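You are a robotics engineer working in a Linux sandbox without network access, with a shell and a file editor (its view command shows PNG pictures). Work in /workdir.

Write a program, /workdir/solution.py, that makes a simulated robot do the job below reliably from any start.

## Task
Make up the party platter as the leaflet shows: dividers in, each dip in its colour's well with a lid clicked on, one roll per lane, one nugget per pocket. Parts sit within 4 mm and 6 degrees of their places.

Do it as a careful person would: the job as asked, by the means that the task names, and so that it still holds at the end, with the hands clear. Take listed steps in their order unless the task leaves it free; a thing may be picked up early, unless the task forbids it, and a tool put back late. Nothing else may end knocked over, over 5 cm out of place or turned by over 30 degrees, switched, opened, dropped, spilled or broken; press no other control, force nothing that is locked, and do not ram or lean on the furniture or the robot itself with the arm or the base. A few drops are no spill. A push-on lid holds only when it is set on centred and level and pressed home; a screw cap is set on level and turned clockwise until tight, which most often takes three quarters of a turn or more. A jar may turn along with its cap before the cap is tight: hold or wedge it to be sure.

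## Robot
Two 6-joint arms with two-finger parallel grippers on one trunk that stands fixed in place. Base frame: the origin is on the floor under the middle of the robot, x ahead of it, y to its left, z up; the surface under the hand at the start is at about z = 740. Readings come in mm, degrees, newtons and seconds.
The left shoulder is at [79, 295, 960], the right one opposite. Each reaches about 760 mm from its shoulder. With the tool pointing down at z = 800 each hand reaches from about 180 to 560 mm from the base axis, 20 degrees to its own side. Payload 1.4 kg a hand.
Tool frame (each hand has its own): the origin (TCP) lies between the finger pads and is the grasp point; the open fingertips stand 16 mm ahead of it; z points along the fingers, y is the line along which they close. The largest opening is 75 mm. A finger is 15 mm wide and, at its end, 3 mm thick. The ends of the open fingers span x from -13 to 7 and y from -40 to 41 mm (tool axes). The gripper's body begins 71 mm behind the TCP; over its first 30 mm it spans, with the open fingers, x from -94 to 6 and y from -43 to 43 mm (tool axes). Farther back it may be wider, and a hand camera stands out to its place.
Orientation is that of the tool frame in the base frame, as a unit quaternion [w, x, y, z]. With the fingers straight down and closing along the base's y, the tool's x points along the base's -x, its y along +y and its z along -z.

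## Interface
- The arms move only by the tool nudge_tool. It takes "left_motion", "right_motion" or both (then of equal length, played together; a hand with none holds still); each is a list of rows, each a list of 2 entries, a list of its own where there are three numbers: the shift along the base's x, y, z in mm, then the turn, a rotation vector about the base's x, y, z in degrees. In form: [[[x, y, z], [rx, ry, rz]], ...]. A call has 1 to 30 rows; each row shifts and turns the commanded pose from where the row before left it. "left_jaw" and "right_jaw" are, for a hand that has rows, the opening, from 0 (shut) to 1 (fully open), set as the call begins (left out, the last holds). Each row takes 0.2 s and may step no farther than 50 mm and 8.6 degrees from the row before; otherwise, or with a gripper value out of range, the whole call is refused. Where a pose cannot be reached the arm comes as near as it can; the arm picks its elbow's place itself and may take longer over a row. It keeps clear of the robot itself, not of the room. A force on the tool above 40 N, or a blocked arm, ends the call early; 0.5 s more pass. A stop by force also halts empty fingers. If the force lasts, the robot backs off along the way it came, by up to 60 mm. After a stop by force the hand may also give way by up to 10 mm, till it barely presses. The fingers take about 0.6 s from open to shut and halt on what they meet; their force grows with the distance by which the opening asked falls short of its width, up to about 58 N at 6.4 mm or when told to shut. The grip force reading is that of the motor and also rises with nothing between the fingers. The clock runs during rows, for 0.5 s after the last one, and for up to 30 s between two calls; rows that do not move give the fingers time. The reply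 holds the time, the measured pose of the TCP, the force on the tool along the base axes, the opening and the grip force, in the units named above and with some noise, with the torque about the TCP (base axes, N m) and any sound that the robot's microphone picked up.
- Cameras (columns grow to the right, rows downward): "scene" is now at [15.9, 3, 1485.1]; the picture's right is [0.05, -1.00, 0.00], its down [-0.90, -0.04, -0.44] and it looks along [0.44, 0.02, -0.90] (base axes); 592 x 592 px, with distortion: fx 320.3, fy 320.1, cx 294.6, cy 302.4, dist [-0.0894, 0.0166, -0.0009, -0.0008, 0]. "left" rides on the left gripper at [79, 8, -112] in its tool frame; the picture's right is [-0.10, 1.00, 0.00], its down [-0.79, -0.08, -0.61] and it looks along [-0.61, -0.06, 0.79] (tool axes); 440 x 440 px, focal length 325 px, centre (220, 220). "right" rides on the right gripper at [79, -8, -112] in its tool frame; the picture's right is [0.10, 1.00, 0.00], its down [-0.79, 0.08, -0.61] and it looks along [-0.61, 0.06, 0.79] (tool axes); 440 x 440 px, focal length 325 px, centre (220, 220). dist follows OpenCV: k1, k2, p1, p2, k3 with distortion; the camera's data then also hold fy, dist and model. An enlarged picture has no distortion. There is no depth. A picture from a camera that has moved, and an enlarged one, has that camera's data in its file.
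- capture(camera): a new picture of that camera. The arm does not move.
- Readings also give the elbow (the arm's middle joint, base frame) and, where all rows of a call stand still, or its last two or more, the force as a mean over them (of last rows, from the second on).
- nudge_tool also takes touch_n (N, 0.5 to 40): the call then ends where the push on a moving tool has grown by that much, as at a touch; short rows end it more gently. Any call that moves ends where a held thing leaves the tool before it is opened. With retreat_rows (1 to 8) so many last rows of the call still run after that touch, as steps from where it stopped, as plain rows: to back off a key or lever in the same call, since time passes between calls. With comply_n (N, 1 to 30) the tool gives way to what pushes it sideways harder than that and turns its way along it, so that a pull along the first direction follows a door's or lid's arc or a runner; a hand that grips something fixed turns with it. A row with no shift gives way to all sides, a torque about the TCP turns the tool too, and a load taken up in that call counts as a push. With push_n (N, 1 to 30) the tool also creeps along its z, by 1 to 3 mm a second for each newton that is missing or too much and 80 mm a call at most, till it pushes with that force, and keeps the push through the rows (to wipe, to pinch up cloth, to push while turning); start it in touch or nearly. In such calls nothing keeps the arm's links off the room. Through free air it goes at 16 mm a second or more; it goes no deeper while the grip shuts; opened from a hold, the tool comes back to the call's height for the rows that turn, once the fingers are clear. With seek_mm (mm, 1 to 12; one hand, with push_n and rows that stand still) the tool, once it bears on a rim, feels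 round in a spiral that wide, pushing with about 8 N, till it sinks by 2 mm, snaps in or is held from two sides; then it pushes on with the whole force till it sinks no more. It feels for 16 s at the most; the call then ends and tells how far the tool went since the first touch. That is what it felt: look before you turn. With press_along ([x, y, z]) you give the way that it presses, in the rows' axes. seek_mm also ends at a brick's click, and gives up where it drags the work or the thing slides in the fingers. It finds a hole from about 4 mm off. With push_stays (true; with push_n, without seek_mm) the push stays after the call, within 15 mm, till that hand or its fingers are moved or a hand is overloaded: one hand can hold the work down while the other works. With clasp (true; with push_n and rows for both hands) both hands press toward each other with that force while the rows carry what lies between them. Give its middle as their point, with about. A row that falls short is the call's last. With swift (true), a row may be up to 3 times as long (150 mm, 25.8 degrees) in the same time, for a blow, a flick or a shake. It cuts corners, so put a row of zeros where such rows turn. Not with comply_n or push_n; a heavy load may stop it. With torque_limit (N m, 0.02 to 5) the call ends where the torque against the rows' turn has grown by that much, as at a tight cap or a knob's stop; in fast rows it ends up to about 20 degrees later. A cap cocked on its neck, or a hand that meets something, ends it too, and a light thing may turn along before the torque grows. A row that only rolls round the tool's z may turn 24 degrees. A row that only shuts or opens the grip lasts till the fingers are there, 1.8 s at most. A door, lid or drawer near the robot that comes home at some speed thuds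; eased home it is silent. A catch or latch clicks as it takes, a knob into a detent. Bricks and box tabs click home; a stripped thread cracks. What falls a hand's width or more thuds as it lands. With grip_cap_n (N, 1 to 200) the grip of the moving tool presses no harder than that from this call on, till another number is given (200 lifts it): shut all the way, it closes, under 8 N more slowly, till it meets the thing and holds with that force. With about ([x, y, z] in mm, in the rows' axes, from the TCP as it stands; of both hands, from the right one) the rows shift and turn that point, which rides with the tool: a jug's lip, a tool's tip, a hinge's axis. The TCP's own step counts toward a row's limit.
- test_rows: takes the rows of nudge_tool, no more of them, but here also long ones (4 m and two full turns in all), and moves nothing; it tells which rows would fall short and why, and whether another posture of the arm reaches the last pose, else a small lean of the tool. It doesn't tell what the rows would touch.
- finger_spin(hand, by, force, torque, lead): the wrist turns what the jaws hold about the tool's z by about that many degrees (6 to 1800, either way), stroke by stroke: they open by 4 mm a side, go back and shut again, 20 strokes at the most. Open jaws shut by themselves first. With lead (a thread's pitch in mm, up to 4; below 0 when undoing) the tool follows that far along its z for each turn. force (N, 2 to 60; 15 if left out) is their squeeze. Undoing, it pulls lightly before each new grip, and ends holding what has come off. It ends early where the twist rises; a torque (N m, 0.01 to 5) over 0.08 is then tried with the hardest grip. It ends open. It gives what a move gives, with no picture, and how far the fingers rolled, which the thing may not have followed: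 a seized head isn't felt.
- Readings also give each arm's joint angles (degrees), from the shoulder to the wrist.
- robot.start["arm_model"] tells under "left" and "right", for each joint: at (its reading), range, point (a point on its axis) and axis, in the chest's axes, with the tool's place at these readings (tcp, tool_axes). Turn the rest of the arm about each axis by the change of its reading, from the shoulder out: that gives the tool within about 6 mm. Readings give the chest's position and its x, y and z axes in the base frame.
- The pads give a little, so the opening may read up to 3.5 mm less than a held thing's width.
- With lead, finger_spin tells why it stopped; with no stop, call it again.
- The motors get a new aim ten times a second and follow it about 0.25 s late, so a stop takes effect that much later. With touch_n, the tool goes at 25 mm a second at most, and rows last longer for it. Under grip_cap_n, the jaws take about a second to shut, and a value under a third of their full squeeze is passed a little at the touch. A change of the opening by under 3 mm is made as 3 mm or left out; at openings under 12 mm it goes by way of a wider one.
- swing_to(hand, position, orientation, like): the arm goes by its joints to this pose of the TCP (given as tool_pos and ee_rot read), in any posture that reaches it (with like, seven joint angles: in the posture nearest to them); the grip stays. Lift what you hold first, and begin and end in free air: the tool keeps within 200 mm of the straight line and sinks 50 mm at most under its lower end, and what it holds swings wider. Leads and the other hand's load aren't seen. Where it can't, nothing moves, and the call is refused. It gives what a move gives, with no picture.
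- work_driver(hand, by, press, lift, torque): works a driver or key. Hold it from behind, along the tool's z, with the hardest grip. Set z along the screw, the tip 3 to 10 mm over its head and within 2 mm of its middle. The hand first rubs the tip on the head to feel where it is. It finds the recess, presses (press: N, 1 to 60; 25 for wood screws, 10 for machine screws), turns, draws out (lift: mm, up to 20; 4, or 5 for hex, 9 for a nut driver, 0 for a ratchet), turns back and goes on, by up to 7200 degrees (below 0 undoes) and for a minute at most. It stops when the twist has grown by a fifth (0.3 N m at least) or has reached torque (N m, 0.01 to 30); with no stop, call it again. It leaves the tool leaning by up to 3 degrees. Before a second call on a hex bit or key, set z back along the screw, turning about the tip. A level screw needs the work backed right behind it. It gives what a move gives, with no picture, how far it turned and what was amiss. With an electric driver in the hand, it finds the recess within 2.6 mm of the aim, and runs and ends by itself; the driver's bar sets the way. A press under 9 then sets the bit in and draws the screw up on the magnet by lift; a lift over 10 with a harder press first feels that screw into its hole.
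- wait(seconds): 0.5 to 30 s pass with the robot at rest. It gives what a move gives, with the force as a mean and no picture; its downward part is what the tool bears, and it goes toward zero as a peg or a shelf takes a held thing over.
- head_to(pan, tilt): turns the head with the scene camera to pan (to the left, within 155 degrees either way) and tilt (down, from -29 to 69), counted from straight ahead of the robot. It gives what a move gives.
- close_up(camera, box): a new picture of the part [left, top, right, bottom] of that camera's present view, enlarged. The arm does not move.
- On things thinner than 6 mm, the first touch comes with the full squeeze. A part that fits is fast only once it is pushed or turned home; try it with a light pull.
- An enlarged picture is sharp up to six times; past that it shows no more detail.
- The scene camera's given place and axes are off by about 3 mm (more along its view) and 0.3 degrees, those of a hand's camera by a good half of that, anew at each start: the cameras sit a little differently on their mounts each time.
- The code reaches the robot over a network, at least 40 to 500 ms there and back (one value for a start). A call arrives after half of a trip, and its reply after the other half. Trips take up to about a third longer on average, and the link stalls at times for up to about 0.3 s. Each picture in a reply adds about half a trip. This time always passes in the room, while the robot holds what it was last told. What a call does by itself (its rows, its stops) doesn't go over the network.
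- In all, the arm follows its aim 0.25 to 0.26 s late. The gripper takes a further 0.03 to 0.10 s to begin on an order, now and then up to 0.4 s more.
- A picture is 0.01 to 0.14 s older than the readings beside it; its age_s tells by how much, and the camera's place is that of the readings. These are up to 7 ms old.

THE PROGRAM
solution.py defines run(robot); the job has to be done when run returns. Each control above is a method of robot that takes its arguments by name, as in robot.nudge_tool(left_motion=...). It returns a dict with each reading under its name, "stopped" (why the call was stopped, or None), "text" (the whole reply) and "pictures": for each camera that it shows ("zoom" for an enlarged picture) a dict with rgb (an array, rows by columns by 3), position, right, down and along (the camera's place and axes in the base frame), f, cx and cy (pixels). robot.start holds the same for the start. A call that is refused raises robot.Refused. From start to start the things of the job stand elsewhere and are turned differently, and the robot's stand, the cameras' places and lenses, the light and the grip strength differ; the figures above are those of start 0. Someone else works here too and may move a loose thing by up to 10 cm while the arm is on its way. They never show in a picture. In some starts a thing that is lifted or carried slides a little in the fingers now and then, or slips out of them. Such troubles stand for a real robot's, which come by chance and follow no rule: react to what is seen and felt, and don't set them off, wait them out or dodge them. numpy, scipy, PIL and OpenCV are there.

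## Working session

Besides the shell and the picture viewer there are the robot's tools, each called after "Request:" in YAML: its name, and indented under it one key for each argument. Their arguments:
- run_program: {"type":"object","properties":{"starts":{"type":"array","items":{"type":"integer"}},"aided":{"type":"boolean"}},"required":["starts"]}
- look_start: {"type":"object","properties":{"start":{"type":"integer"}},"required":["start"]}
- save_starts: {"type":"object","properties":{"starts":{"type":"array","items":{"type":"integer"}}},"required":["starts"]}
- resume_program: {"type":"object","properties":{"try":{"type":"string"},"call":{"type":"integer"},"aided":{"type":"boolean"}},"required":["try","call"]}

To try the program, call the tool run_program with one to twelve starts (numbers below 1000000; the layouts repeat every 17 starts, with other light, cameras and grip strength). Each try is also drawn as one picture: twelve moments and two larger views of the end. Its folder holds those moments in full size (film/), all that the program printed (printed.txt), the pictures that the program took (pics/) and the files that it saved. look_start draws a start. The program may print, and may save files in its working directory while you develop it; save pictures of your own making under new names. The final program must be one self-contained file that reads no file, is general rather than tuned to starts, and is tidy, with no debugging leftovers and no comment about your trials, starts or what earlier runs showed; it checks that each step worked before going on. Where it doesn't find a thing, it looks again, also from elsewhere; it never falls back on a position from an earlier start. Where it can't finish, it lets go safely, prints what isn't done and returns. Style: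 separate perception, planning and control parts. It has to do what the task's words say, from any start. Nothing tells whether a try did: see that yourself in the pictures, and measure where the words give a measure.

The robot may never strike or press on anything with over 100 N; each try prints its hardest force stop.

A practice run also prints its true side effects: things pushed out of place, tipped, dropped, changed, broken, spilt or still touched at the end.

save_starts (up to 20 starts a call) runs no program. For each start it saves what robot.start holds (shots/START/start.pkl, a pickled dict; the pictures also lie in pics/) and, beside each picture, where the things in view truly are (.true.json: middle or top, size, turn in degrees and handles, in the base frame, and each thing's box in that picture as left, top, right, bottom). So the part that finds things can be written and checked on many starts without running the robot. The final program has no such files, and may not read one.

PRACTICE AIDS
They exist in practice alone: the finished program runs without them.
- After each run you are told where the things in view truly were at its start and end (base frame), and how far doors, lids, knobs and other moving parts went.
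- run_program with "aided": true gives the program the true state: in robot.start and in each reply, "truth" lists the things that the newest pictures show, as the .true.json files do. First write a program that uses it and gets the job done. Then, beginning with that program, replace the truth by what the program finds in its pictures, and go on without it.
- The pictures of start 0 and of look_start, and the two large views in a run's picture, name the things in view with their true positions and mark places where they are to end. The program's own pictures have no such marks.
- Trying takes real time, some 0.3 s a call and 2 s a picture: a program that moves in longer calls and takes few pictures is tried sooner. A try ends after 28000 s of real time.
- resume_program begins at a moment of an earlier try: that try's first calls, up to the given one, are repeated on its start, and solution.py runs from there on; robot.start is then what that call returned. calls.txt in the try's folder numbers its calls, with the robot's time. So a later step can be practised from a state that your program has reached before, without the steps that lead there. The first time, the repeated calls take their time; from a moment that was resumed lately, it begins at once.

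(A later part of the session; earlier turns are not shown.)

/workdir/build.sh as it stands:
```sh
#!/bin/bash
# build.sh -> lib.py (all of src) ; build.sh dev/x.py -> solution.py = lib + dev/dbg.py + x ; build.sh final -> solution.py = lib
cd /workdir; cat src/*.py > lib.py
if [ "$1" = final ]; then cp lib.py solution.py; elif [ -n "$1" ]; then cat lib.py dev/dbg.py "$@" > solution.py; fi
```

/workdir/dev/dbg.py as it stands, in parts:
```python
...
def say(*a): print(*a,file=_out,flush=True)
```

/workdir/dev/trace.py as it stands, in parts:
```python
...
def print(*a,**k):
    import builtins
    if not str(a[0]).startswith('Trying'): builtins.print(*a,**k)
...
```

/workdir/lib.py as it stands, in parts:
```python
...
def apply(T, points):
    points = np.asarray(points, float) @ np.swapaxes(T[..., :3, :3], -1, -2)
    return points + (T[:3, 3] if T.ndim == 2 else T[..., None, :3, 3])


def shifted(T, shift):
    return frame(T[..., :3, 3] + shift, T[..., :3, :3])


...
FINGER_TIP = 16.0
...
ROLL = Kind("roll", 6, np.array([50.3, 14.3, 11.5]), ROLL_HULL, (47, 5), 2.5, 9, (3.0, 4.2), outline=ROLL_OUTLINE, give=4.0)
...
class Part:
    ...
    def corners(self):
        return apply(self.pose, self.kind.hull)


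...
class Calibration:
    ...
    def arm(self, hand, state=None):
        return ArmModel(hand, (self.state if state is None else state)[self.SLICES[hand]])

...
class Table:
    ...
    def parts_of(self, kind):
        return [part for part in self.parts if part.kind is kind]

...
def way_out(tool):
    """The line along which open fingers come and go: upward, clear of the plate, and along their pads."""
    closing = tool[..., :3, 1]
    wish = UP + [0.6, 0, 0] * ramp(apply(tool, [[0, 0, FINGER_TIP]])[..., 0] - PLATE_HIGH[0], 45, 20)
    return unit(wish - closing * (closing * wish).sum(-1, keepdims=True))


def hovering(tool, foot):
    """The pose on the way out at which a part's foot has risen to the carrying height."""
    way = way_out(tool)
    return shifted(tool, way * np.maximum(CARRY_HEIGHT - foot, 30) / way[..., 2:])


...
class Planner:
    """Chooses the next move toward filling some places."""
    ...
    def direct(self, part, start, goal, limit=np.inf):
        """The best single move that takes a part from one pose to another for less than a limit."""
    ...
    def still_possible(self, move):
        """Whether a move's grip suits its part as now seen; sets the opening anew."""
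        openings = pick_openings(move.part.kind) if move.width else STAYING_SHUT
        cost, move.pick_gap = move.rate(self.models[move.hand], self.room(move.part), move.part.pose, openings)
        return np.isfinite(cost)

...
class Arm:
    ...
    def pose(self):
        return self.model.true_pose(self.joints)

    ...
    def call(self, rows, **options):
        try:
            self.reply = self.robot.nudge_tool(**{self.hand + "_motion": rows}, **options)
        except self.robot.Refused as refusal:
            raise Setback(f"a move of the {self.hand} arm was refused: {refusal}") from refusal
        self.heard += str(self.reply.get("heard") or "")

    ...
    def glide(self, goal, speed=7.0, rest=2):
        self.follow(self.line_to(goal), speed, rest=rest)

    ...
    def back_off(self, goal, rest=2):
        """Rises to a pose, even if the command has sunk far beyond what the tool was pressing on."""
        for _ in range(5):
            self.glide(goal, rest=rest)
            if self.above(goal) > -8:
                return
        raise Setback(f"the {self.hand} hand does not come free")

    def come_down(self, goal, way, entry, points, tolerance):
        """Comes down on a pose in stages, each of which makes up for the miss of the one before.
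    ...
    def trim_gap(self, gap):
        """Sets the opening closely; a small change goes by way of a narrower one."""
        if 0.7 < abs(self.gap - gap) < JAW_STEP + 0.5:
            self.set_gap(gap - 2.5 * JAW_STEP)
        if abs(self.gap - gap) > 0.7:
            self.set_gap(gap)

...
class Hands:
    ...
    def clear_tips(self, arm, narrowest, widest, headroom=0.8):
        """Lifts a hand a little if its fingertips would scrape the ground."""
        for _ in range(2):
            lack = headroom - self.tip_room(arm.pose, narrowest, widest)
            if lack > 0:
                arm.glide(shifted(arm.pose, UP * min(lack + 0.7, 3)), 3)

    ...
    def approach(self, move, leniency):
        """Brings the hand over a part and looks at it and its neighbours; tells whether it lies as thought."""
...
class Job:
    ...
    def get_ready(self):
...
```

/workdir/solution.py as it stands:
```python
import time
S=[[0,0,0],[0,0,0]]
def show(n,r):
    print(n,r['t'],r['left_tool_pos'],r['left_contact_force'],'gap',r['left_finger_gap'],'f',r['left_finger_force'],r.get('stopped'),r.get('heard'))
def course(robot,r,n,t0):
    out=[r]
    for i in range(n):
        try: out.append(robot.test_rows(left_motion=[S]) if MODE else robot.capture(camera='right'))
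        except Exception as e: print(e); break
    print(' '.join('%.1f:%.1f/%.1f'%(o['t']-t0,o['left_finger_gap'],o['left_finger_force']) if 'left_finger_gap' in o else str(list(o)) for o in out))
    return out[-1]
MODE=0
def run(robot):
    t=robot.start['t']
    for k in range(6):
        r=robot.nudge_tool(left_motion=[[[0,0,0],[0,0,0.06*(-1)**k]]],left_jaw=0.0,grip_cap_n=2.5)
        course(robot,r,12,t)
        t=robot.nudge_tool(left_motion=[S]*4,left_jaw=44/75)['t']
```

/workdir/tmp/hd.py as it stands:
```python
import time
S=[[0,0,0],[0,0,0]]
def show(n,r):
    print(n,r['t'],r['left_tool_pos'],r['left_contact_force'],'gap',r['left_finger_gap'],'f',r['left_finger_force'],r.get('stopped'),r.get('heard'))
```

Request:
resume_program:
  try: "053_start1010"
  call: 469

```text
start 1010: the program ran to its end; ended at 1066 s after 84 calls; force stops 0; side effects: none; picture: runs/057_start1010/film.png
truly, at the start (base frame, mm): party platter middle [463.0, -53.0, 755.0], turned -91.0 degrees; platter divider middle [445.0, -443.0, 767.0], turned -90.0 degrees; platter divider middle [445.0, -489.0, 767.0], turned -90.0 degrees; golden spring roll middle [293.0, 340.0, 760.0], turned -88.0 degrees; golden spring roll middle [351.0, 346.0, 760.0], turned -93.0 degrees; golden spring roll middle [409.0, 339.0, 760.0], turned -90.0 degrees; golden spring roll middle [467.0, 345.0, 760.0], turned -94.0 degrees; golden spring roll middle [539.0, 376.0, 760.0], turned 96.0 degrees; golden spring roll middle [626.0, 333.0, 758.0], turned 151.0 degrees; golden nugget middle [292.0, 209.0, 759.0], turned -86.0 degrees; golden nugget middle [350.0, 217.0, 759.0], turned -97.0 degrees; golden nugget middle [408.0, 208.0, 759.0], turned 91.0 degrees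; golden nugget middle [468.0, 201.0, 759.0], turned 89.0 degrees; golden nugget middle [524.0, 207.0, 759.0], turned 85.0 degrees; golden nugget middle [598.0, 230.0, 759.0], turned 11.0 degrees; chilli dip cup middle [435.0, -289.0, 764.0], turned -90.0 degrees
truly, at the end (base frame, mm): party platter middle [463.0, -53.0, 755.0], turned -91.0 degrees; platter divider middle [463.0, -11.0, 765.0], turned -91.0 degrees; platter divider middle [462.0, -95.0, 765.0], turned -91.0 degrees; golden spring roll middle [446.0, 52.0, 758.0], turned -91.0 degrees; golden spring roll middle [563.0, 50.0, 758.0], turned -92.0 degrees; golden spring roll middle [525.0, 50.0, 758.0], turned -92.0 degrees; golden spring roll middle [484.0, 52.0, 758.0], turned -90.0 degrees; golden spring roll middle [538.0, 376.0, 760.0], turned 95.0 degrees; golden spring roll middle [627.0, 333.0, 758.0], turned 151.0 degrees; golden nugget middle [292.0, 209.0, 759.0], turned -86.0 degrees; golden nugget middle [350.0, 217.0, 759.0], turned -97.0 degrees; golden nugget middle [408.0, 208.0, 759.0], turned 91.0 degrees; golden nugget middle [468.0, 201.0, 759.0], turned 89.0 degrees; golden nugget middle [524.0, 207.0, 759.0], turned 85.0 degrees; golden nugget middle [598.0, 230.0, 759.0], turned 11.0 degrees; chilli dip cup middle [385.0, -52.0, 762.0], turned -92.0 degrees
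'text', 'taken', 'pictures'] ['stopped', 'text', 'taken', 'pictures'] ['stopped', 'text', 'taken', 'pictures'] ['stopped', 'text', 'taken', 'pictures'] ['stopped', 'text', 'taken', 'pictures'] ['stopped', 'text', 'taken', 'pictures'] ['stopped', 'text', 'taken', 'pictures'] ['stopped', 'text', 'taken', 'pictures'] ['stopped', 'text', 'taken', 'pictures'] ['stopped', 'text', 'taken', 'pictures'] ['stopped', 'text', 'taken', 'pictures'] ['stopped', 'text', 'taken', 'pictures']
0.9:34.0/0.1 ['stopped', 'text', 'taken', 'pictures'] ['stopped', 'text', 'taken', 'pictures'] ['stopped', 'text', 'taken', 'pictures'] ['stopped', 'text', 'taken', 'pictures'] ['stopped', 'text', 'taken', 'pictures'] ['stopped', 'text', 'taken', 'pictures'] ['stopped', 'text', 'taken', 'pictures'] ['stopped', 'text', 'taken', 'pictures'] ['stopped', 'text', 'taken', 'pictures'] ['stopped', 'text', 'taken', 'pictures'] ['stopped', 'text', 'taken', 'pictures'] ['stopped', 'text', 'taken', 'pictures']
1.3:28.1/2.4 ['stopped', 'text', 'taken', 'pictures'] ['stopped', 'text', 'taken', 'pictures'] ['stopped', 'text', 'taken', 'pictures'] ['stopped', 'text', 'taken', 'pictures'] ['stopped', 'text', 'taken', 'pictures'] ['stopped', 'text', 'taken', 'pictures'] ['stopped', 'text', 'taken', 'pictures'] ['stopped', 'text', 'taken', 'pictures'] ['stopped', 'text', 'taken', 'pictures'] ['stopped', 'text', 'taken', 'pictures'] ['stopped', 'text', 'taken', 'pictures'] ['stopped', 'text', 'taken', 'pictures']
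1.3:28.5/1.0 ['stopped', 'text', 'taken', 'pictures'] ['stopped', 'text', 'taken', 'pictures'] ['stopped', 'text', 'taken', 'pictures'] ['stopped', 'text', 'taken', 'pictures'] ['stopped', 'text', 'taken', 'pictures'] ['stopped', 'text', 'taken', 'pictures'] ['stopped', 'text', 'taken', 'pictures'] ['stopped', 'text', 'taken', 'pictures'] ['stopped', 'text', 'taken', 'pictures'] ['stopped', 'text', 'taken', 'pictures'] ['stopped', 'text', 'taken', 'pictures'] ['stopped', 'text', 'taken', 'pictures']
0.8:33.7/0.0 ['stopped', 'text', 'taken', 'pictures'] ['stopped', 'text', 'taken', 'pictures'] ['stopped', 'text', 'taken', 'pictures'] ['stopped', 'text', 'taken', 'pictures'] ['stopped', 'text', 'taken', 'pictures'] ['stopped', 'text', 'taken', 'pictures'] ['stopped', 'text', 'taken', 'pictures'] ['stopped', 'text', 'taken', 'pictures'] ['stopped', 'text', 'taken', 'pictures'] ['stopped', 'text', 'taken', 'pictures'] ['stopped', 'text', 'taken', 'pictures'] ['stopped', 'text', 'taken', 'pictures']
```

```bash
cd /workdir; cat tmp/hd.py - > solution.py <<'E'
def run(robot):
    st={'t':robot.start['t'],'s':1}
    def go(rows,gap,moving=False,**k):
        if gap is not None: k['left_jaw']=gap/75
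        st['s']*=-1
        r=robot.nudge_tool(left_motion=[[[0,0,0],[0,0,0.06*st['s']]]]*rows if moving else [S]*rows,**k)
        d=r['t']-st['t']; st['t']=r['t']
        return '%.1f/%.1f%s'%(r['left_finger_gap'],r['left_finger_force'],'!' if r['stopped'] else '')
    for i in range(12):
        print('E',go(3,32,grip_cap_n=200),go(3,29),go(3,26),go(5,None),'|',go(4,44))
    for i in range(8):
        print('E2.5',go(3,32,grip_cap_n=2.5),go(3,29),go(3,26),go(5,None),'|',go(4,44))
    for i in range(6):
        print('G',go(1,23,True,grip_cap_n=2.5),go(1,None,True),go(1,None,True),go(5,None),'|',go(4,44))
E
```

```text
(no output)
```

Request:
resume_program:
  try: "053_start1010"
  call: 469

```text
start 1010: the program ran to its end; ended at 1223 s after 130 calls; force stops 0; side effects: party roll4 broken; picture: runs/058_start1010/film.png
truly, at the start (base frame, mm): party platter middle [463.0, -53.0, 755.0], turned -91.0 degrees; platter divider middle [445.0, -443.0, 767.0], turned -90.0 degrees; platter divider middle [445.0, -489.0, 767.0], turned -90.0 degrees; golden spring roll middle [293.0, 340.0, 760.0], turned -88.0 degrees; golden spring roll middle [351.0, 346.0, 760.0], turned -93.0 degrees; golden spring roll middle [409.0, 339.0, 760.0], turned -90.0 degrees; golden spring roll middle [467.0, 345.0, 760.0], turned -94.0 degrees; golden spring roll middle [539.0, 376.0, 760.0], turned 96.0 degrees; golden spring roll middle [626.0, 333.0, 758.0], turned 151.0 degrees; golden nugget middle [292.0, 209.0, 759.0], turned -86.0 degrees; golden nugget middle [350.0, 217.0, 759.0], turned -97.0 degrees; golden nugget middle [408.0, 208.0, 759.0], turned 91.0 degrees; golden nugget middle [468.0, 201.0, 759.0], turned 89.0 degrees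; golden nugget middle [524.0, 207.0, 759.0], turned 85.0 degrees; golden nugget middle [598.0, 230.0, 759.0], turned 11.0 degrees; chilli dip cup middle [435.0, -289.0, 764.0], turned -90.0 degrees
truly, at the end (base frame, mm): party platter middle [463.0, -53.0, 755.0], turned -91.0 degrees; platter divider middle [463.0, -11.0, 765.0], turned -91.0 degrees; platter divider middle [462.0, -95.0, 765.0], turned -91.0 degrees; golden spring roll middle [446.0, 52.0, 758.0], turned -91.0 degrees; golden spring roll middle [563.0, 50.0, 758.0], turned -92.0 degrees; golden spring roll middle [525.0, 50.0, 758.0], turned -92.0 degrees; golden spring roll middle [484.0, 52.0, 758.0], turned -90.0 degrees; golden spring roll middle [537.0, 375.0, 760.0], turned 95.0 degrees; golden spring roll middle [627.0, 333.0, 758.0], turned 151.0 degrees; golden nugget middle [292.0, 209.0, 759.0], turned -86.0 degrees; golden nugget middle [350.0, 217.0, 759.0], turned -97.0 degrees; golden nugget middle [408.0, 208.0, 759.0], turned 91.0 degrees; golden nugget middle [468.0, 201.0, 759.0], turned 89.0 degrees; golden nugget middle [524.0, 207.0, 759.0], turned 85.0 degrees; golden nugget middle [598.0, 230.0, 759.0], turned 11.0 degrees; chilli dip cup middle [385.0, -52.0, 762.0], turned -92.0 degrees
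E 31.8/0.0 28.9/0.1 24.4/3.6 24.4/3.6 | 44.4/0.2
E 32.6/0.0 29.2/0.2 24.8/2.8! 25.2/2.9 | 44.0/0.1
E 31.8/0.2 28.9/0.2 24.4/3.4 24.4/3.0 | 43.7/0.2
E 31.4/0.0 28.5/0.1 24.4/4.0 24.4/4.5 | 44.4/0.0
E 32.2/0.0 29.2/0.0 24.8/2.7! 24.8/3.2 | 44.0/0.1
E 31.8/0.0 28.9/0.4 25.5/2.1 25.5/2.7 | 43.7/0.0
E 31.8/0.1 28.9/0.4 24.4/3.4 24.4/3.6 | 44.4/0.1
E 32.6/0.1 29.2/0.1 24.8/2.7! 24.8/3.4 | 43.7/0.1
E 31.8/0.0 28.9/0.3 24.4/3.9 24.4/3.3 | 44.4/0.1
E 32.6/0.1 29.6/0.1 25.2/2.8! 25.2/3.1 | 44.0/0.0
E 31.8/0.1 28.9/0.1 26.3/0.0! 26.3/0.1 | 44.4/0.1
E 32.2/0.0 29.2/0.1 26.3/0.0 26.3/0.0 | 44.4/0.1
E2.5 31.4/0.0 28.1/0.1 25.2/0.0 25.2/0.0 | 44.4/0.0
E2.5 31.4/0.1 27.4/0.0 26.3/0.1 26.3/0.2 | 44.4/0.0
E2.5 31.4/0.1 27.4/0.0 26.6/0.1 26.6/0.1 | 43.7/0.0
E2.5 31.4/0.1 27.4/0.1 26.6/0.0 26.6/0.2 | 43.7/0.1
E2.5 30.7/0.0 29.6/0.0 25.5/0.1 25.5/0.1 | 43.7/0.0
E2.5 31.8/0.0 27.8/0.2 26.6/0.1 26.6/0.0 | 43.7/0.1
E2.5 30.7/0.0 30.0/0.1 26.6/0.1 26.6/0.1 | 43.7/0.2
E2.5 30.7/0.0 30.0/0.1 25.9/0.0 25.9/0.1 | 43.7/0.0
G 27.8/0.1 22.2/1.8 22.2/1.9 22.2/1.9 | 44.0/0.0
G 28.1/0.0 22.6/1.6 22.6/1.4 22.6/1.8 | 44.4/0.1
G 28.5/0.3 22.6/1.7 22.6/1.3 22.6/0.9 | 43.7/0.0
G 33.7/0.0 22.6/4.8 22.2/1.6 22.2/1.9 | 44.0/0.0
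G 28.1/0.1 22.6/2.0 22.6/1.9 22.6/1.7 | 44.4/0.1
G 25.5/0.1 22.6/1.3! 22.6/1.8 22.6/1.2 | 43.7/0.1
```

```bash
cd /workdir; cp tmp/final_053.py solution.py; python3 - <<'E'
import glob,numpy as np,collections
rows=[]
for f in glob.glob('runs/031_*/out.txt'):
    by=collections.defaultdict(list)
    for l in open(f):
        p=l.split()
        if p and p[0]=='R': by[p[1]].append((p[3],float(p[4]),float(p[5]),float(p[6]),p[8:]))
    for k,v in by.items():
        g=np.array([x[2] for x in v]); fo=np.array([x[3] for x in v])
        w=g+fo/1.3
        base=np.median(w[:5]); br=next((i for i in range(len(v)) if np.median(w[i:i+4])<25.2 and w[i]<25.4),None)
        n=len(v) if br is None else br+1
        print(f[5:16],k,len(v),'broke at',br,v[br][:4] if br is not None else '',round(base,1), v[br-1][:4] if br else '')
        rows+=[(x[0],x[1],i==br) for i,x in enumerate(v[:n])]
print(len(rows),sum(r[2] for r in rows))
for c in ('1','1.5','2','4','1>3'): print(c,sum(r[0]==c for r in rows),sum(r[2] for r in rows if r[0]==c))
for lo in np.arange(31.5,44,0.75):
    s=[r for r in rows if lo<=r[1]<lo+0.75]
    if s: print(lo,len(s),sum(r[2] for r in s))
E
```

```text
031_start35 1 150 broke at 17 ('1.5', 37.6, 22.0, 2.3) 27.5 ('1>3', 39.9, 27.0, 1.0)
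031_start35 2 79 broke at 23 ('2', 35.3, 21.3, 2.7) 26.7 ('1', 33.1, 19.4, 8.1)
031_start35 3 130 broke at 58 ('4', 33.8, 20.9, 5.4) 27.6 ('1>3', 35.0, 25.1, 1.9)
031_start35 4 86 broke at 55 ('4', 33.4, 17.5, 6.6) 27.5 ('4', 32.3, 23.2, 3.2)
031_start35 6 87 broke at 11 ('1>3', 38.4, 22.0, 3.3) 27.3 ('4', 39.5, 22.4, 3.4)
031_start50 1 150 broke at 25 ('1', 36.4, 23.7, 2.1) 27.3 ('4', 39.1, 21.4, 5.7)
031_start50 2 150 broke at 15 ('2', 33.1, 19.9, 5.9) 27.4 ('1>3', 33.8, 24.9, 1.8)
031_start50 3 150 broke at 64 ('4', 36.9, 18.6, 7.0) 27.5 ('1>3', 37.4, 24.6, 1.3)
031_start50 4 150 broke at 39 ('1.5', 34.9, 22.2, 0.6) 27.3 ('1>3', 38.4, 25.6, 1.4)
031_start50 5 90 broke at 14 ('1.5', 33.6, 22.1, 1.9) 27.8 ('1>3', 32.9, 25.9, 0.6)
031_start50 6 150 broke at 48 ('1.5', 33.8, 20.6, 4.3) 27.6 ('1>3', 33.1, 24.4, 2.0)
031_start36 1 44 broke at 18 ('1.5', 36.5, 19.8, 4.4) 27.4 ('1.5', 38.1, 25.6, 2.0)
031_start36 2 150 broke at 31 ('2', 32.3, 23.0, 1.8) 27.7 ('1', 34.2, 24.3, 1.1)
031_start36 3 150 broke at 98 ('1', 39.0, 24.0, 1.0) 27.5 ('1>3', 36.8, 25.0, 1.5)
031_start36 5 150 broke at 47 ('1>3', 40.0, 24.0, 1.5) 27.5 ('1', 39.7, 24.0, 2.1)
031_start36 6 58 broke at 36 ('1.5', 32.6, 21.1, 2.2) 27.8 ('1>3', 38.7, 25.9, 0.5)
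031_start24 1 150 broke at 45 ('2', 37.4, 21.9, 2.4) 27.3 ('4', 34.5, 19.4, 7.8)
031_start24 2 150 broke at 9 ('1.5', 39.8, 17.9, 5.3) 27.5 ('1>3', 37.7, 26.2, 2.2)
031_start24 3 74 broke at 16 ('1>3', 38.2, 23.6, 1.9) 27.6 ('2', 37.1, 21.2, 6.4)
031_start24 4 124 broke at 16 ('1', 38.9, 23.3, 2.1) 27.7 ('2', 38.8, 20.9, 6.1)
031_start24 5 118 broke at 30 ('1', 34.2, 18.5, 4.7) 27.1 ('1.5', 34.9, 17.7, 18.2)
031_start24 6 58 broke at 26 ('2', 34.7, 22.4, 3.7) 27.4 ('4', 33.8, 22.8, 3.2)
031_start44 1 150 broke at 60 ('1', 34.2, 24.3, 1.4) 27.2 ('1', 35.4, 22.2, 4.0)
031_start44 3 115 broke at 84 ('1.5', 33.9, 21.9, 4.5) 27.4 ('2', 38.1, 21.9, 4.5)
031_start44 4 89 broke at 49 ('1>3', 38.1, 22.2, 1.2) 27.4 ('1>3', 37.5, 24.6, 1.4)
031_start44 5 150 broke at 69 ('4', 36.3, 19.5, 5.9) 28.1 ('1.5', 33.6, 23.4, 3.3)
031_start44 6 150 broke at 13 ('1.5', 31.8, 21.9, 4.2) 27.5 ('1>3', 39.3, 26.4, 1.4)
1043 27
1 197 5
1.5 244 9
2 212 5
4 215 4
1>3 175 4
31.5 20 1
32.25 77 2
33.0 110 3
33.75 93 5
34.5 111 2
35.25 90 1
36.0 83 3
36.75 84 2
37.5 106 3
38.25 99 2
39.0 95 1
39.75 48 2
42.0 4 0
42.75 21 0
43.5 2 0
```

```bash
cd /workdir; cat > dev/x17.py <<'E'

def run(robot):
    job=Job(robot); job.get_ready(); T=job.table; H=job.hands
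    used=[]; seed=int(abs(robot.start['left_tool_pos'][0])*10); rng=np.random.default_rng(seed)
    ways=[(0,2.5),(25.2,2.5),(24.0,2.5)]
    for k in range(6):
        P=Planner(T)
        ms=[m for m in (P.direct(p,p.pose,p.pose,6) for p in T.parts_of(ROLL) if p not in used) if m]
        if not ms: continue
        m=min(ms,key=lambda m:m.cost); used.append(m.part); arm=job.arms[m.hand]; part=m.part
        target,cap=ways[(k+seed)%len(ways)]
        def go(rows,gap,**kw):
            kw[arm.hand+'_jaw']=gap/75
            arm.call([arm.STILL]*rows,**kw)
            return arm.gap,arm.squeeze,int(bool(arm.reply['stopped']))
        try:
            H.approach(m,0.2); Planner(T).still_possible(m)
            tool,tips=part.pose@m.grip,[[0,0,FINGER_TIP]]
            arm.trim_gap(44)
            arm.come_down(tool,way_out(tool),part.corners[:,2].max()-apply(tool,tips)[0,2],tips,2)
            H.clear_tips(arm,24,44); tool=arm.pose; bad=0
            for rep in range(60):
                g=arm.gap; r=go(5,target,grip_cap_n=cap)
                say('R',k,rep,target,cap,g,*r)
                bad=bad+1 if r[1]<0.6 or r[0]+r[1]/1.3<25.5 else 0
                go(2,44)
                if bad==3: break
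                arm.glide(shifted(tool,tool[:3,1]*rng.uniform(-1,1)),3,1)
            arm.back_off(hovering(tool,part.corners[:,2].min()))
        except Setback as e: say('setback',e)
E
cat dev/dbg.py | head -30; ./build.sh dev/x17.py
```

```text
import pickle as _pk
np.set_printoptions(precision=1,suppress=True,linewidth=200,floatmode='fixed',sign=' ')
class Log:
    def __init__(s,robot): s.r=robot; s.log=[('start',{},robot.start)]; s.start=robot.start; s.Refused=robot.Refused
    def __getattr__(s,n):
        def f(**k):
            o=getattr(s.r,n)(**k); s.log.append((n,k,o)); return o
        return f
    def save(s): _pk.dump(s.log,open('log.pkl','wb'))
_out=open('out.txt','w')
def say(*a): print(*a,file=_out,flush=True)
```

Request:
run_program:
  starts: [358,359,360,361,364,365,366,367]
  aided: true

```text
start 358: the program ran to its end; ended at 1232 s after 648 calls; force stops 0; side effects: party roll0 broken; party roll1 broken; party roll2 broken; party roll5 broken; picture: runs/059_start358/film.png
truly, at the start (base frame, mm): party platter middle [409.0, -13.0, 755.0], turned -90.0 degrees; platter divider middle [445.0, -393.0, 767.0], turned -90.0 degrees; platter divider middle [445.0, -439.0, 767.0], turned -90.0 degrees; golden spring roll middle [294.0, 422.0, 760.0], turned 90.0 degrees; golden spring roll middle [342.0, 377.0, 760.0], turned -91.0 degrees; golden spring roll middle [400.0, 372.0, 760.0], turned -88.0 degrees; golden spring roll middle [458.0, 380.0, 760.0], turned -92.0 degrees; golden spring roll middle [516.0, 375.0, 760.0], turned -87.0 degrees; golden spring roll middle [594.0, 432.0, 760.0], turned 0.0 degrees; golden nugget middle [287.0, 239.0, 759.0], turned -84.0 degrees; golden nugget middle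 [401.0, 244.0, 759.0], turned -124.0 degrees; golden nugget middle [461.0, 251.0, 759.0], turned -86.0 degrees; golden nugget middle [548.0, 245.0, 759.0], turned 143.0 degrees; golden nugget middle [753.0, 226.0, 751.0], turned 60.0 degrees; chilli dip cup middle [477.0, -246.0, 764.0], turned -152.0 degrees; mustard dip cup middle [563.0, -241.0, 764.0], turned 57.0 degrees
truly, at the end (base frame, mm): party platter middle [409.0, -13.0, 755.0], turned -90.0 degrees; platter divider middle [445.0, -393.0, 767.0], turned -90.0 degrees; platter divider middle [445.0, -439.0, 767.0], turned -90.0 degrees; golden spring roll middle [295.0, 423.0, 760.0], turned 90.0 degrees; golden spring roll middle [344.0, 379.0, 760.0], turned -91.0 degrees; golden spring roll middle [398.0, 373.0, 760.0], turned -88.0 degrees; golden spring roll middle [458.0, 380.0, 760.0], turned -92.0 degrees; golden spring roll middle [515.0, 379.0, 760.0], turned -87.0 degrees; golden spring roll middle [592.0, 433.0, 760.0], turned 0.0 degrees; golden nugget middle [287.0, 239.0, 759.0], turned -84.0 degrees; golden nugget middle [401.0, 244.0, 759.0], turned -124.0 degrees; golden nugget middle [584.0, 375.0, 759.0], turned 2.0 degrees; golden nugget middle [461.0, 251.0, 759.0], turned -86.0 degrees; golden nugget middle [548.0, 245.0, 759.0], turned 143.0 degrees; golden nugget middle [753.0, 226.0, 751.0], turned 60.0 degrees; chilli dip cup middle [477.0, -246.0, 764.0], turned -152.0 degrees

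start 359: the program ran to its end; ended at 1472 s after 836 calls; force stops 0; side effects: party roll0 broken; party roll4 broken; party roll5 broken; picture: runs/059_start359/film.png
truly, at the start (base frame, mm): party platter middle [350.0, 34.0, 755.0], turned -90.0 degrees; platter divider middle [345.0, -343.0, 767.0], turned -90.0 degrees; platter divider middle [345.0, -389.0, 767.0], turned -90.0 degrees; golden spring roll middle [200.0, 401.0, 760.0], turned -87.0 degrees; golden spring roll middle [258.0, 407.0, 760.0], turned -92.0 degrees; golden spring roll middle [316.0, 401.0, 760.0], turned -89.0 degrees; golden spring roll middle [374.0, 407.0, 760.0], turned -93.0 degrees; golden spring roll middle [434.0, 466.0, 760.0], turned -78.0 degrees; golden spring roll middle [494.0, 471.0, 760.0], turned -86.0 degrees; golden nugget middle [200.0, 270.0, 759.0], turned -85.0 degrees; golden nugget middle [258.0, 278.0, 759.0], turned -96.0 degrees; golden nugget middle [316.0, 270.0, 759.0], turned 92.0 degrees; golden nugget middle [374.0, 278.0, 759.0], turned -87.0 degrees; golden nugget middle [462.0, 269.0, 759.0], turned 19.0 degrees; golden nugget middle [628.0, 313.0, 751.0], turned 85.0 degrees; chilli dip cup middle [335.0, -189.0, 764.0], turned -90.0 degrees
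truly, at the end (base frame, mm): party platter middle [350.0, 34.0, 755.0], turned -90.0 degrees; platter divider middle [345.0, -343.0, 767.0], turned -90.0 degrees; platter divider middle [345.0, -389.0, 767.0], turned -90.0 degrees; golden spring roll middle [199.0, 401.0, 759.0], turned -87.0 degrees; golden spring roll middle [258.0, 413.0, 760.0], turned -93.0 degrees; golden spring roll middle [315.0, 405.0, 760.0], turned -90.0 degrees; golden spring roll middle [373.0, 414.0, 760.0], turned -93.0 degrees; golden spring roll middle [434.0, 467.0, 760.0], turned -80.0 degrees; golden spring roll middle [492.0, 473.0, 760.0], turned -86.0 degrees; golden nugget middle [200.0, 270.0, 759.0], turned -85.0 degrees; golden nugget middle [258.0, 278.0, 759.0], turned -96.0 degrees; golden nugget middle [316.0, 270.0, 759.0], turned 92.0 degrees; golden nugget middle [374.0, 278.0, 759.0], turned -87.0 degrees; golden nugget middle [462.0, 269.0, 759.0], turned 19.0 degrees; golden nugget middle [628.0, 313.0, 751.0], turned 85.0 degrees; chilli dip cup middle [335.0, -189.0, 764.0], turned -90.0 degrees

start 360: the program ran to its end; ended at 830 s after 469 calls; force stops 0; side effects: party roll0 broken; party roll1 broken; party roll2 broken; party roll3 broken; party roll5 broken; picture: runs/059_start360/film.png
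truly, at the start (base frame, mm): party platter middle [365.0, -75.0, 755.0], turned -91.0 degrees; platter divider middle [327.0, -461.0, 767.0], turned -91.0 degrees; golden spring roll middle [200.0, 301.0, 760.0], turned -87.0 degrees; golden spring roll middle [258.0, 307.0, 760.0], turned -92.0 degrees; golden spring roll middle [316.0, 301.0, 760.0], turned -89.0 degrees; golden spring roll middle [374.0, 307.0, 760.0], turned -93.0 degrees; golden spring roll middle [432.0, 301.0, 760.0], turned -88.0 degrees; golden spring roll middle [490.0, 307.0, 760.0], turned -91.0 degrees; golden nugget middle [200.0, 170.0, 759.0], turned -85.0 degrees; golden nugget middle [258.0, 178.0, 759.0], turned -96.0 degrees; golden nugget middle [316.0, 170.0, 759.0], turned 92.0 degrees; golden nugget middle [388.0, 147.0, 759.0], turned -63.0 degrees; golden nugget middle [616.0, 183.0, 751.0], turned 11.0 degrees; chilli dip cup middle [353.0, -317.0, 764.0], turned -93.0 degrees; mustard dip cup middle [460.0, -325.0, 764.0], turned -173.0 degrees; plum dip cup middle [225.0, -305.0, 764.0], turned -91.0 degrees
truly, at the end (base frame, mm): party platter middle [365.0, -75.0, 755.0], turned -91.0 degrees; platter divider middle [327.0, -461.0, 767.0], turned -91.0 degrees; platter divider middle [326.0, -507.0, 767.0], turned -91.0 degrees; golden spring roll middle [202.0, 302.0, 759.0], turned -87.0 degrees; golden spring roll middle [261.0, 308.0, 760.0], turned -92.0 degrees; golden spring roll middle [319.0, 302.0, 760.0], turned -89.0 degrees; golden spring roll middle [375.0, 306.0, 760.0], turned -94.0 degrees; golden spring roll middle [433.0, 304.0, 760.0], turned -88.0 degrees; golden spring roll middle [490.0, 307.0, 760.0], turned -91.0 degrees; golden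 nugget middle [200.0, 170.0, 759.0], turned -85.0 degrees; golden nugget middle [258.0, 178.0, 759.0], turned -96.0 degrees; golden nugget middle [316.0, 170.0, 759.0], turned 92.0 degrees; golden nugget middle [388.0, 147.0, 759.0], turned -63.0 degrees; golden nugget middle [616.0, 183.0, 751.0], turned 11.0 degrees; golden nugget middle [479.0, 198.0, 759.0], turned 156.0 degrees; chilli dip cup middle [353.0, -317.0, 764.0], turned -93.0 degrees

start 361: the program ran to its end; ended at 1070 s after 564 calls; force stops 0; side effects: party roll2 broken; party roll3 broken; party roll4 broken; party roll5 broken; picture: runs/059_start361/film.png
truly, at the start (base frame, mm): party platter middle [317.0, 20.0, 755.0], turned -88.0 degrees; platter divider middle [339.0, -377.0, 767.0], turned -89.0 degrees; platter divider middle [340.0, -423.0, 767.0], turned -89.0 degrees; golden spring roll middle [189.0, 436.0, 760.0], turned -85.0 degrees; golden spring roll middle [246.0, 444.0, 760.0], turned -90.0 degrees; golden spring roll middle [305.0, 440.0, 760.0], turned -87.0 degrees; golden spring roll middle [362.0, 448.0, 760.0], turned -91.0 degrees; golden spring roll middle [421.0, 443.0, 760.0], turned -86.0 degrees; golden spring roll middle [531.0, 478.0, 756.0], turned 137.0 degrees; golden nugget middle [193.0, 305.0, 759.0], turned -83.0 degrees; golden nugget middle [251.0, 315.0, 759.0], turned -94.0 degrees; golden nugget middle [309.0, 309.0, 759.0], turned 94.0 degrees; golden nugget middle [367.0, 319.0, 759.0], turned -85.0 degrees; golden nugget middle [425.0, 313.0, 759.0], turned 88.0 degrees; golden nugget middle [479.0, 354.0, 759.0], turned 97.0 degrees; chilli dip cup middle [327.0, -223.0, 764.0], turned -89.0 degrees
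truly, at the end (base frame, mm): party platter middle [317.0, 20.0, 755.0], turned -88.0 degrees; platter divider middle [339.0, -377.0, 767.0], turned -89.0 degrees; platter divider middle [340.0, -423.0, 767.0], turned -89.0 degrees; golden spring roll middle [189.0, 436.0, 760.0], turned -85.0 degrees; golden spring roll middle [248.0, 447.0, 760.0], turned -90.0 degrees; golden spring roll middle [303.0, 444.0, 760.0], turned -87.0 degrees; golden spring roll middle [363.0, 449.0, 760.0], turned -91.0 degrees; golden spring roll middle [417.0, 443.0, 760.0], turned -87.0 degrees; golden spring roll middle [545.0, 467.0, 752.0], turned 131.0 degrees; golden nugget middle [193.0, 305.0, 759.0], turned -83.0 degrees; golden nugget middle [251.0, 315.0, 759.0], turned -94.0 degrees; golden nugget middle [309.0, 309.0, 759.0], turned 94.0 degrees; golden nugget middle [367.0, 319.0, 759.0], turned -85.0 degrees; golden nugget middle [425.0, 313.0, 759.0], turned 88.0 degrees; golden nugget middle [479.0, 354.0, 759.0], turned 97.0 degrees; chilli dip cup middle [327.0, -223.0, 764.0], turned -89.0 degrees

start 364: the program ran to its end; ended at 1455 s after 730 calls; force stops 0; side effects: party roll1 broken; party roll2 broken; party roll3 broken; party roll4 broken; picture: runs/059_start364/film.png
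truly, at the start (base frame, mm): party platter middle [463.0, -53.0, 755.0], turned -91.0 degrees; platter divider middle [445.0, -443.0, 767.0], turned -90.0 degrees; platter divider middle [445.0, -489.0, 767.0], turned -90.0 degrees; golden spring roll middle [293.0, 340.0, 760.0], turned -88.0 degrees; golden spring roll middle [351.0, 346.0, 760.0], turned -93.0 degrees; golden spring roll middle [409.0, 339.0, 760.0], turned -90.0 degrees; golden spring roll middle [467.0, 345.0, 760.0], turned -94.0 degrees; golden spring roll middle [539.0, 376.0, 760.0], turned 96.0 degrees; golden spring roll middle [626.0, 333.0, 758.0], turned 151.0 degrees; golden nugget middle [292.0, 209.0, 759.0], turned -86.0 degrees; golden nugget middle [350.0, 217.0, 759.0], turned -97.0 degrees; golden nugget middle [408.0, 208.0, 759.0], turned 91.0 degrees; golden nugget middle [468.0, 201.0, 759.0], turned 89.0 degrees; golden nugget middle [524.0, 207.0, 759.0], turned 85.0 degrees; golden nugget middle [598.0, 230.0, 759.0], turned 11.0 degrees; chilli dip cup middle [435.0, -289.0, 764.0], turned -90.0 degrees
truly, at the end (base frame, mm): party platter middle [463.0, -53.0, 755.0], turned -91.0 degrees; platter divider middle [445.0, -443.0, 767.0], turned -90.0 degrees; platter divider middle [445.0, -489.0, 767.0], turned -90.0 degrees; golden spring roll middle [292.0, 343.0, 760.0], turned -88.0 degrees; golden spring roll middle [351.0, 345.0, 760.0], turned -93.0 degrees; golden spring roll middle [408.0, 341.0, 760.0], turned -90.0 degrees; golden spring roll middle [468.0, 344.0, 760.0], turned -94.0 degrees; golden spring roll middle [540.0, 375.0, 760.0], turned 96.0 degrees; golden spring roll middle [629.0, 333.0, 757.0], turned 151.0 degrees; golden nugget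 middle [292.0, 209.0, 759.0], turned -86.0 degrees; golden nugget middle [350.0, 217.0, 759.0], turned -97.0 degrees; golden nugget middle [408.0, 208.0, 759.0], turned 91.0 degrees; golden nugget middle [468.0, 201.0, 759.0], turned 89.0 degrees; golden nugget middle [524.0, 207.0, 759.0], turned 85.0 degrees; golden nugget middle [598.0, 230.0, 759.0], turned 11.0 degrees; chilli dip cup middle [435.0, -289.0, 764.0], turned -90.0 degrees

start 365: the program ran to its end; ended at 1058 s after 610 calls; force stops 0; side effects: party roll0 broken; party roll2 broken; party roll4 broken; picture: runs/059_start365/film.png
truly, at the start (base frame, mm): party platter middle [400.0, 34.0, 755.0], turned -90.0 degrees; platter divider middle [395.0, -343.0, 767.0], turned -90.0 degrees; platter divider middle [395.0, -389.0, 767.0], turned -90.0 degrees; golden spring roll middle [250.0, 401.0, 760.0], turned -87.0 degrees; golden spring roll middle [308.0, 407.0, 760.0], turned -92.0 degrees; golden spring roll middle [366.0, 401.0, 760.0], turned -89.0 degrees; golden spring roll middle [375.0, 491.0, 753.0], turned 0.0 degrees; golden spring roll middle [494.0, 469.0, 760.0], turned 85.0 degrees; golden spring roll middle [582.0, 425.0, 753.0], turned -90.0 degrees; golden nugget middle [250.0, 270.0, 759.0], turned -85.0 degrees; golden nugget middle [308.0, 278.0, 759.0], turned -96.0 degrees; golden nugget middle [366.0, 270.0, 759.0], turned 92.0 degrees; golden nugget middle [429.0, 381.0, 759.0], turned 159.0 degrees; golden nugget middle [633.0, 299.0, 751.0], turned -97.0 degrees; golden nugget middle [562.0, 306.0, 759.0], turned 83.0 degrees; chilli dip cup middle [385.0, -189.0, 764.0], turned -90.0 degrees
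truly, at the end (base frame, mm): party platter middle [400.0, 34.0, 755.0], turned -90.0 degrees; platter divider middle [395.0, -343.0, 767.0], turned -90.0 degrees; platter divider middle [395.0, -389.0, 767.0], turned -90.0 degrees; golden spring roll middle [253.0, 405.0, 760.0], turned -87.0 degrees; golden spring roll middle [309.0, 407.0, 760.0], turned -93.0 degrees; golden spring roll middle [366.0, 405.0, 760.0], turned -90.0 degrees; golden spring roll middle [378.0, 493.0, 752.0], turned -1.0 degrees; golden spring roll middle [493.0, 470.0, 760.0], turned 85.0 degrees; golden spring roll middle [582.0, 424.0, 753.0], turned -90.0 degrees; golden nugget middle [250.0, 270.0, 759.0], turned -85.0 degrees; golden nugget middle [308.0, 278.0, 759.0], turned -96.0 degrees; golden nugget middle [366.0, 270.0, 759.0], turned 92.0 degrees; golden nugget middle [429.0, 381.0, 759.0], turned 159.0 degrees; golden nugget middle [633.0, 299.0, 751.0], turned -97.0 degrees; golden nugget middle [562.0, 306.0, 759.0], turned 83.0 degrees; chilli dip cup middle [385.0, -189.0, 764.0], turned -90.0 degrees

start 366: the program ran to its end; ended at 1438 s after 851 calls; force stops 0; side effects: party roll1 broken; party roll4 broken; picture: runs/059_start366/film.png
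truly, at the start (base frame, mm): party platter middle [400.0, -16.0, 755.0], turned -90.0 degrees; platter divider middle [389.0, -405.0, 767.0], turned -88.0 degrees; platter divider middle [391.0, -451.0, 767.0], turned -88.0 degrees; golden spring roll middle [299.0, 443.0, 752.0], turned -1.0 degrees; golden spring roll middle [304.0, 357.0, 760.0], turned -92.0 degrees; golden spring roll middle [362.0, 351.0, 760.0], turned -89.0 degrees; golden spring roll middle [420.0, 357.0, 760.0], turned -93.0 degrees; golden spring roll middle [478.0, 351.0, 760.0], turned -88.0 degrees; golden spring roll middle [536.0, 358.0, 760.0], turned -91.0 degrees; golden nugget middle [237.0, 309.0, 759.0], turned 138.0 degrees; golden nugget middle [294.0, 236.0, 759.0], turned -1.0 degrees; golden nugget middle [362.0, 220.0, 759.0], turned 92.0 degrees; golden nugget middle [420.0, 228.0, 759.0], turned -87.0 degrees; golden nugget middle [564.0, 243.0, 759.0], turned -162.0 degrees; chilli dip cup middle [373.0, -252.0, 764.0], turned -88.0 degrees; mustard dip cup middle [517.0, -247.0, 764.0], turned -133.0 degrees
truly, at the end (base frame, mm): party platter middle [400.0, -16.0, 755.0], turned -90.0 degrees; platter divider middle [389.0, -405.0, 767.0], turned -88.0 degrees; platter divider middle [391.0, -451.0, 767.0], turned -88.0 degrees; golden spring roll middle [301.0, 444.0, 752.0], turned 0.0 degrees; golden spring roll middle [304.0, 358.0, 760.0], turned -92.0 degrees; golden spring roll middle [363.0, 355.0, 760.0], turned -89.0 degrees; golden spring roll middle [420.0, 360.0, 760.0], turned -93.0 degrees; golden spring roll middle [476.0, 355.0, 760.0], turned -88.0 degrees; golden spring roll middle [540.0, 364.0, 760.0], turned -92.0 degrees; golden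 nugget middle [237.0, 309.0, 759.0], turned 138.0 degrees; golden nugget middle [294.0, 236.0, 759.0], turned -1.0 degrees; golden nugget middle [362.0, 220.0, 759.0], turned 92.0 degrees; golden nugget middle [420.0, 228.0, 759.0], turned -87.0 degrees; golden nugget middle [564.0, 243.0, 759.0], turned -162.0 degrees; golden nugget middle [768.0, 246.0, 751.0], turned 137.0 degrees; chilli dip cup middle [373.0, -252.0, 764.0], turned -88.0 degrees

start 367: the program ran to its end; ended at 1294 s after 725 calls; force stops 0; side effects: party roll0 broken; party roll2 broken; party roll3 broken; party roll4 broken; picture: runs/059_start367/film.png
truly, at the start (base frame, mm): party platter middle [450.0, 34.0, 755.0], turned -90.0 degrees; platter divider middle [433.0, -354.0, 767.0], turned -90.0 degrees; platter divider middle [433.0, -400.0, 767.0], turned -90.0 degrees; golden spring roll middle [300.0, 401.0, 760.0], turned -87.0 degrees; golden spring roll middle [358.0, 407.0, 760.0], turned -92.0 degrees; golden spring roll middle [416.0, 401.0, 760.0], turned -89.0 degrees; golden spring roll middle [474.0, 407.0, 760.0], turned -93.0 degrees; golden spring roll middle [532.0, 401.0, 760.0], turned -88.0 degrees; golden spring roll middle [618.0, 489.0, 758.0], turned -119.0 degrees; golden nugget middle [286.0, 274.0, 759.0], turned -74.0 degrees; golden nugget middle [358.0, 278.0, 759.0], turned -96.0 degrees; golden nugget middle [416.0, 270.0, 759.0], turned 92.0 degrees; golden nugget middle [474.0, 278.0, 759.0], turned -87.0 degrees; golden nugget middle [630.0, 299.0, 756.0], turned 89.0 degrees; chilli dip cup middle [423.0, -200.0, 764.0], turned -90.0 degrees; mustard dip cup middle [518.0, -199.0, 764.0], turned -90.0 degrees
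truly, at the end (base frame, mm): party platter middle [450.0, 34.0, 755.0], turned -90.0 degrees; platter divider middle [433.0, -354.0, 767.0], turned -90.0 degrees; platter divider middle [433.0, -400.0, 767.0], turned -90.0 degrees; golden spring roll middle [299.0, 401.0, 760.0], turned -87.0 degrees; golden spring roll middle [357.0, 411.0, 760.0], turned -93.0 degrees; golden spring roll middle [416.0, 402.0, 760.0], turned -89.0 degrees; golden spring roll middle [476.0, 407.0, 760.0], turned -94.0 degrees; golden spring roll middle [532.0, 404.0, 760.0], turned -88.0 degrees; golden spring roll middle [619.0, 498.0, 757.0], turned -120.0 degrees; golden nugget middle [286.0, 274.0, 759.0], turned -74.0 degrees; golden nugget middle [358.0, 278.0, 759.0], turned -96.0 degrees; golden nugget middle [416.0, 270.0, 759.0], turned 92.0 degrees; golden nugget middle [474.0, 278.0, 759.0], turned -87.0 degrees; golden nugget middle [633.0, 368.0, 753.0], turned -87.0 degrees; golden nugget middle [631.0, 299.0, 755.0], turned 87.0 degrees; chilli dip cup middle [423.0, -200.0, 764.0], turned -90.0 degrees
```

```bash
cd /workdir; ls; ls runs | tail -12; cat dev/x17.py; head -5 runs/059_*/out.txt | head -40
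```

```text
build.sh
dev
lib.py
mont.py
out.txt
pics
runs
shots
solution.py
src
start0
tmp
055_start1010
056_start1010
057_start1010
058_start1010
059_start358
059_start359
059_start360
059_start361
059_start364
059_start365
059_start366
059_start367

def run(robot):
    job=Job(robot); job.get_ready(); T=job.table; H=job.hands
    used=[]; seed=int(abs(robot.start['left_tool_pos'][0])*10); rng=np.random.default_rng(seed)
    ways=[(0,2.5),(25.2,2.5),(24.0,2.5)]
    for k in range(6):
        P=Planner(T)
        ms=[m for m in (P.direct(p,p.pose,p.pose,6) for p in T.parts_of(ROLL) if p not in used) if m]
        if not ms: continue
        m=min(ms,key=lambda m:m.cost); used.append(m.part); arm=job.arms[m.hand]; part=m.part
        target,cap=ways[(k+seed)%len(ways)]
        def go(rows,gap,**kw):
            kw[arm.hand+'_jaw']=gap/75
            arm.call([arm.STILL]*rows,**kw)
            return arm.gap,arm.squeeze,int(bool(arm.reply['stopped']))
        try:
            H.approach(m,0.2); Planner(T).still_possible(m)
            tool,tips=part.pose@m.grip,[[0,0,FINGER_TIP]]
            arm.trim_gap(44)
            arm.come_down(tool,way_out(tool),part.corners[:,2].max()-apply(tool,tips)[0,2],tips,2)
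            H.clear_tips(arm,24,44); tool=arm.pose; bad=0
            for rep in range(60):
                g=arm.gap; r=go(5,target,grip_cap_n=cap)
                say('R',k,rep,target,cap,g,*r)
                bad=bad+1 if r[1]<0.6 or r[0]+r[1]/1.3<25.5 else 0
                go(2,44)
                if bad==3: break
                arm.glide(shifted(tool,tool[:3,1]*rng.uniform(-1,1)),3,1)
            arm.back_off(hovering(tool,part.corners[:,2].min()))
        except Setback as e: say('setback',e)
==> runs/059_start358/out.txt <==
R 0 0 0 2.5 44.2 22.7 6.8 0
R 0 1 0 2.5 43.8 25.3 2.4 0
R 0 2 0 2.5 44.5 25.9 1.7 0
R 0 3 0 2.5 43.8 25.6 2.4 0
R 0 4 0 2.5 44.5 23.4 5.2 0

==> runs/059_start359/out.txt <==
R 0 0 25.2 2.5 44.2 25.6 1.9 1
R 0 1 25.2 2.5 43.8 24.3 3.7 1
R 0 2 25.2 2.5 44.5 25.9 2.0 0
R 0 3 25.2 2.5 44.2 25.6 2.1 1
R 0 4 25.2 2.5 43.8 24.3 3.0 1

==> runs/059_start360/out.txt <==
R 0 0 25.2 2.5 44.1 25.7 3.2 0
R 0 1 25.2 2.5 43.7 25.4 2.0 1
R 0 2 25.2 2.5 44.5 26.1 1.9 0
R 0 3 25.2 2.5 44.1 25.7 2.2 0
R 0 4 25.2 2.5 43.7 24.2 3.6 1

==> runs/059_start361/out.txt <==
R 0 0 24.0 2.5 44.0 25.5 2.1 0
R 0 1 24.0 2.5 43.7 26.3 1.4 0
R 0 2 24.0 2.5 44.0 25.5 1.3 0
R 0 3 24.0 2.5 43.7 24.4 3.6 0
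R 0 4 24.0 2.5 44.4 26.3 1.5 0

==> runs/059_start364/out.txt <==
R 0 0 24.0 2.5 44.0 22.6 5.6 1
R 0 1 24.0 2.5 43.6 25.2 2.2 0
R 0 2 24.0 2.5 44.2 24.4 3.1 1
R 0 3 24.0 2.5 44.2 22.6 5.0 1
R 0 4 24.0 2.5 44.4 24.4 2.7 0

==> runs/059_start365/out.txt <==
R 0 0 24.0 2.5 44.0 25.8 2.2 0
R 0 1 24.0 2.5 43.7 25.9 1.8 0
R 0 2 24.0 2.5 44.0 25.8 2.5 0
R 0 3 24.0 2.5 43.7 24.3 2.8 0
```

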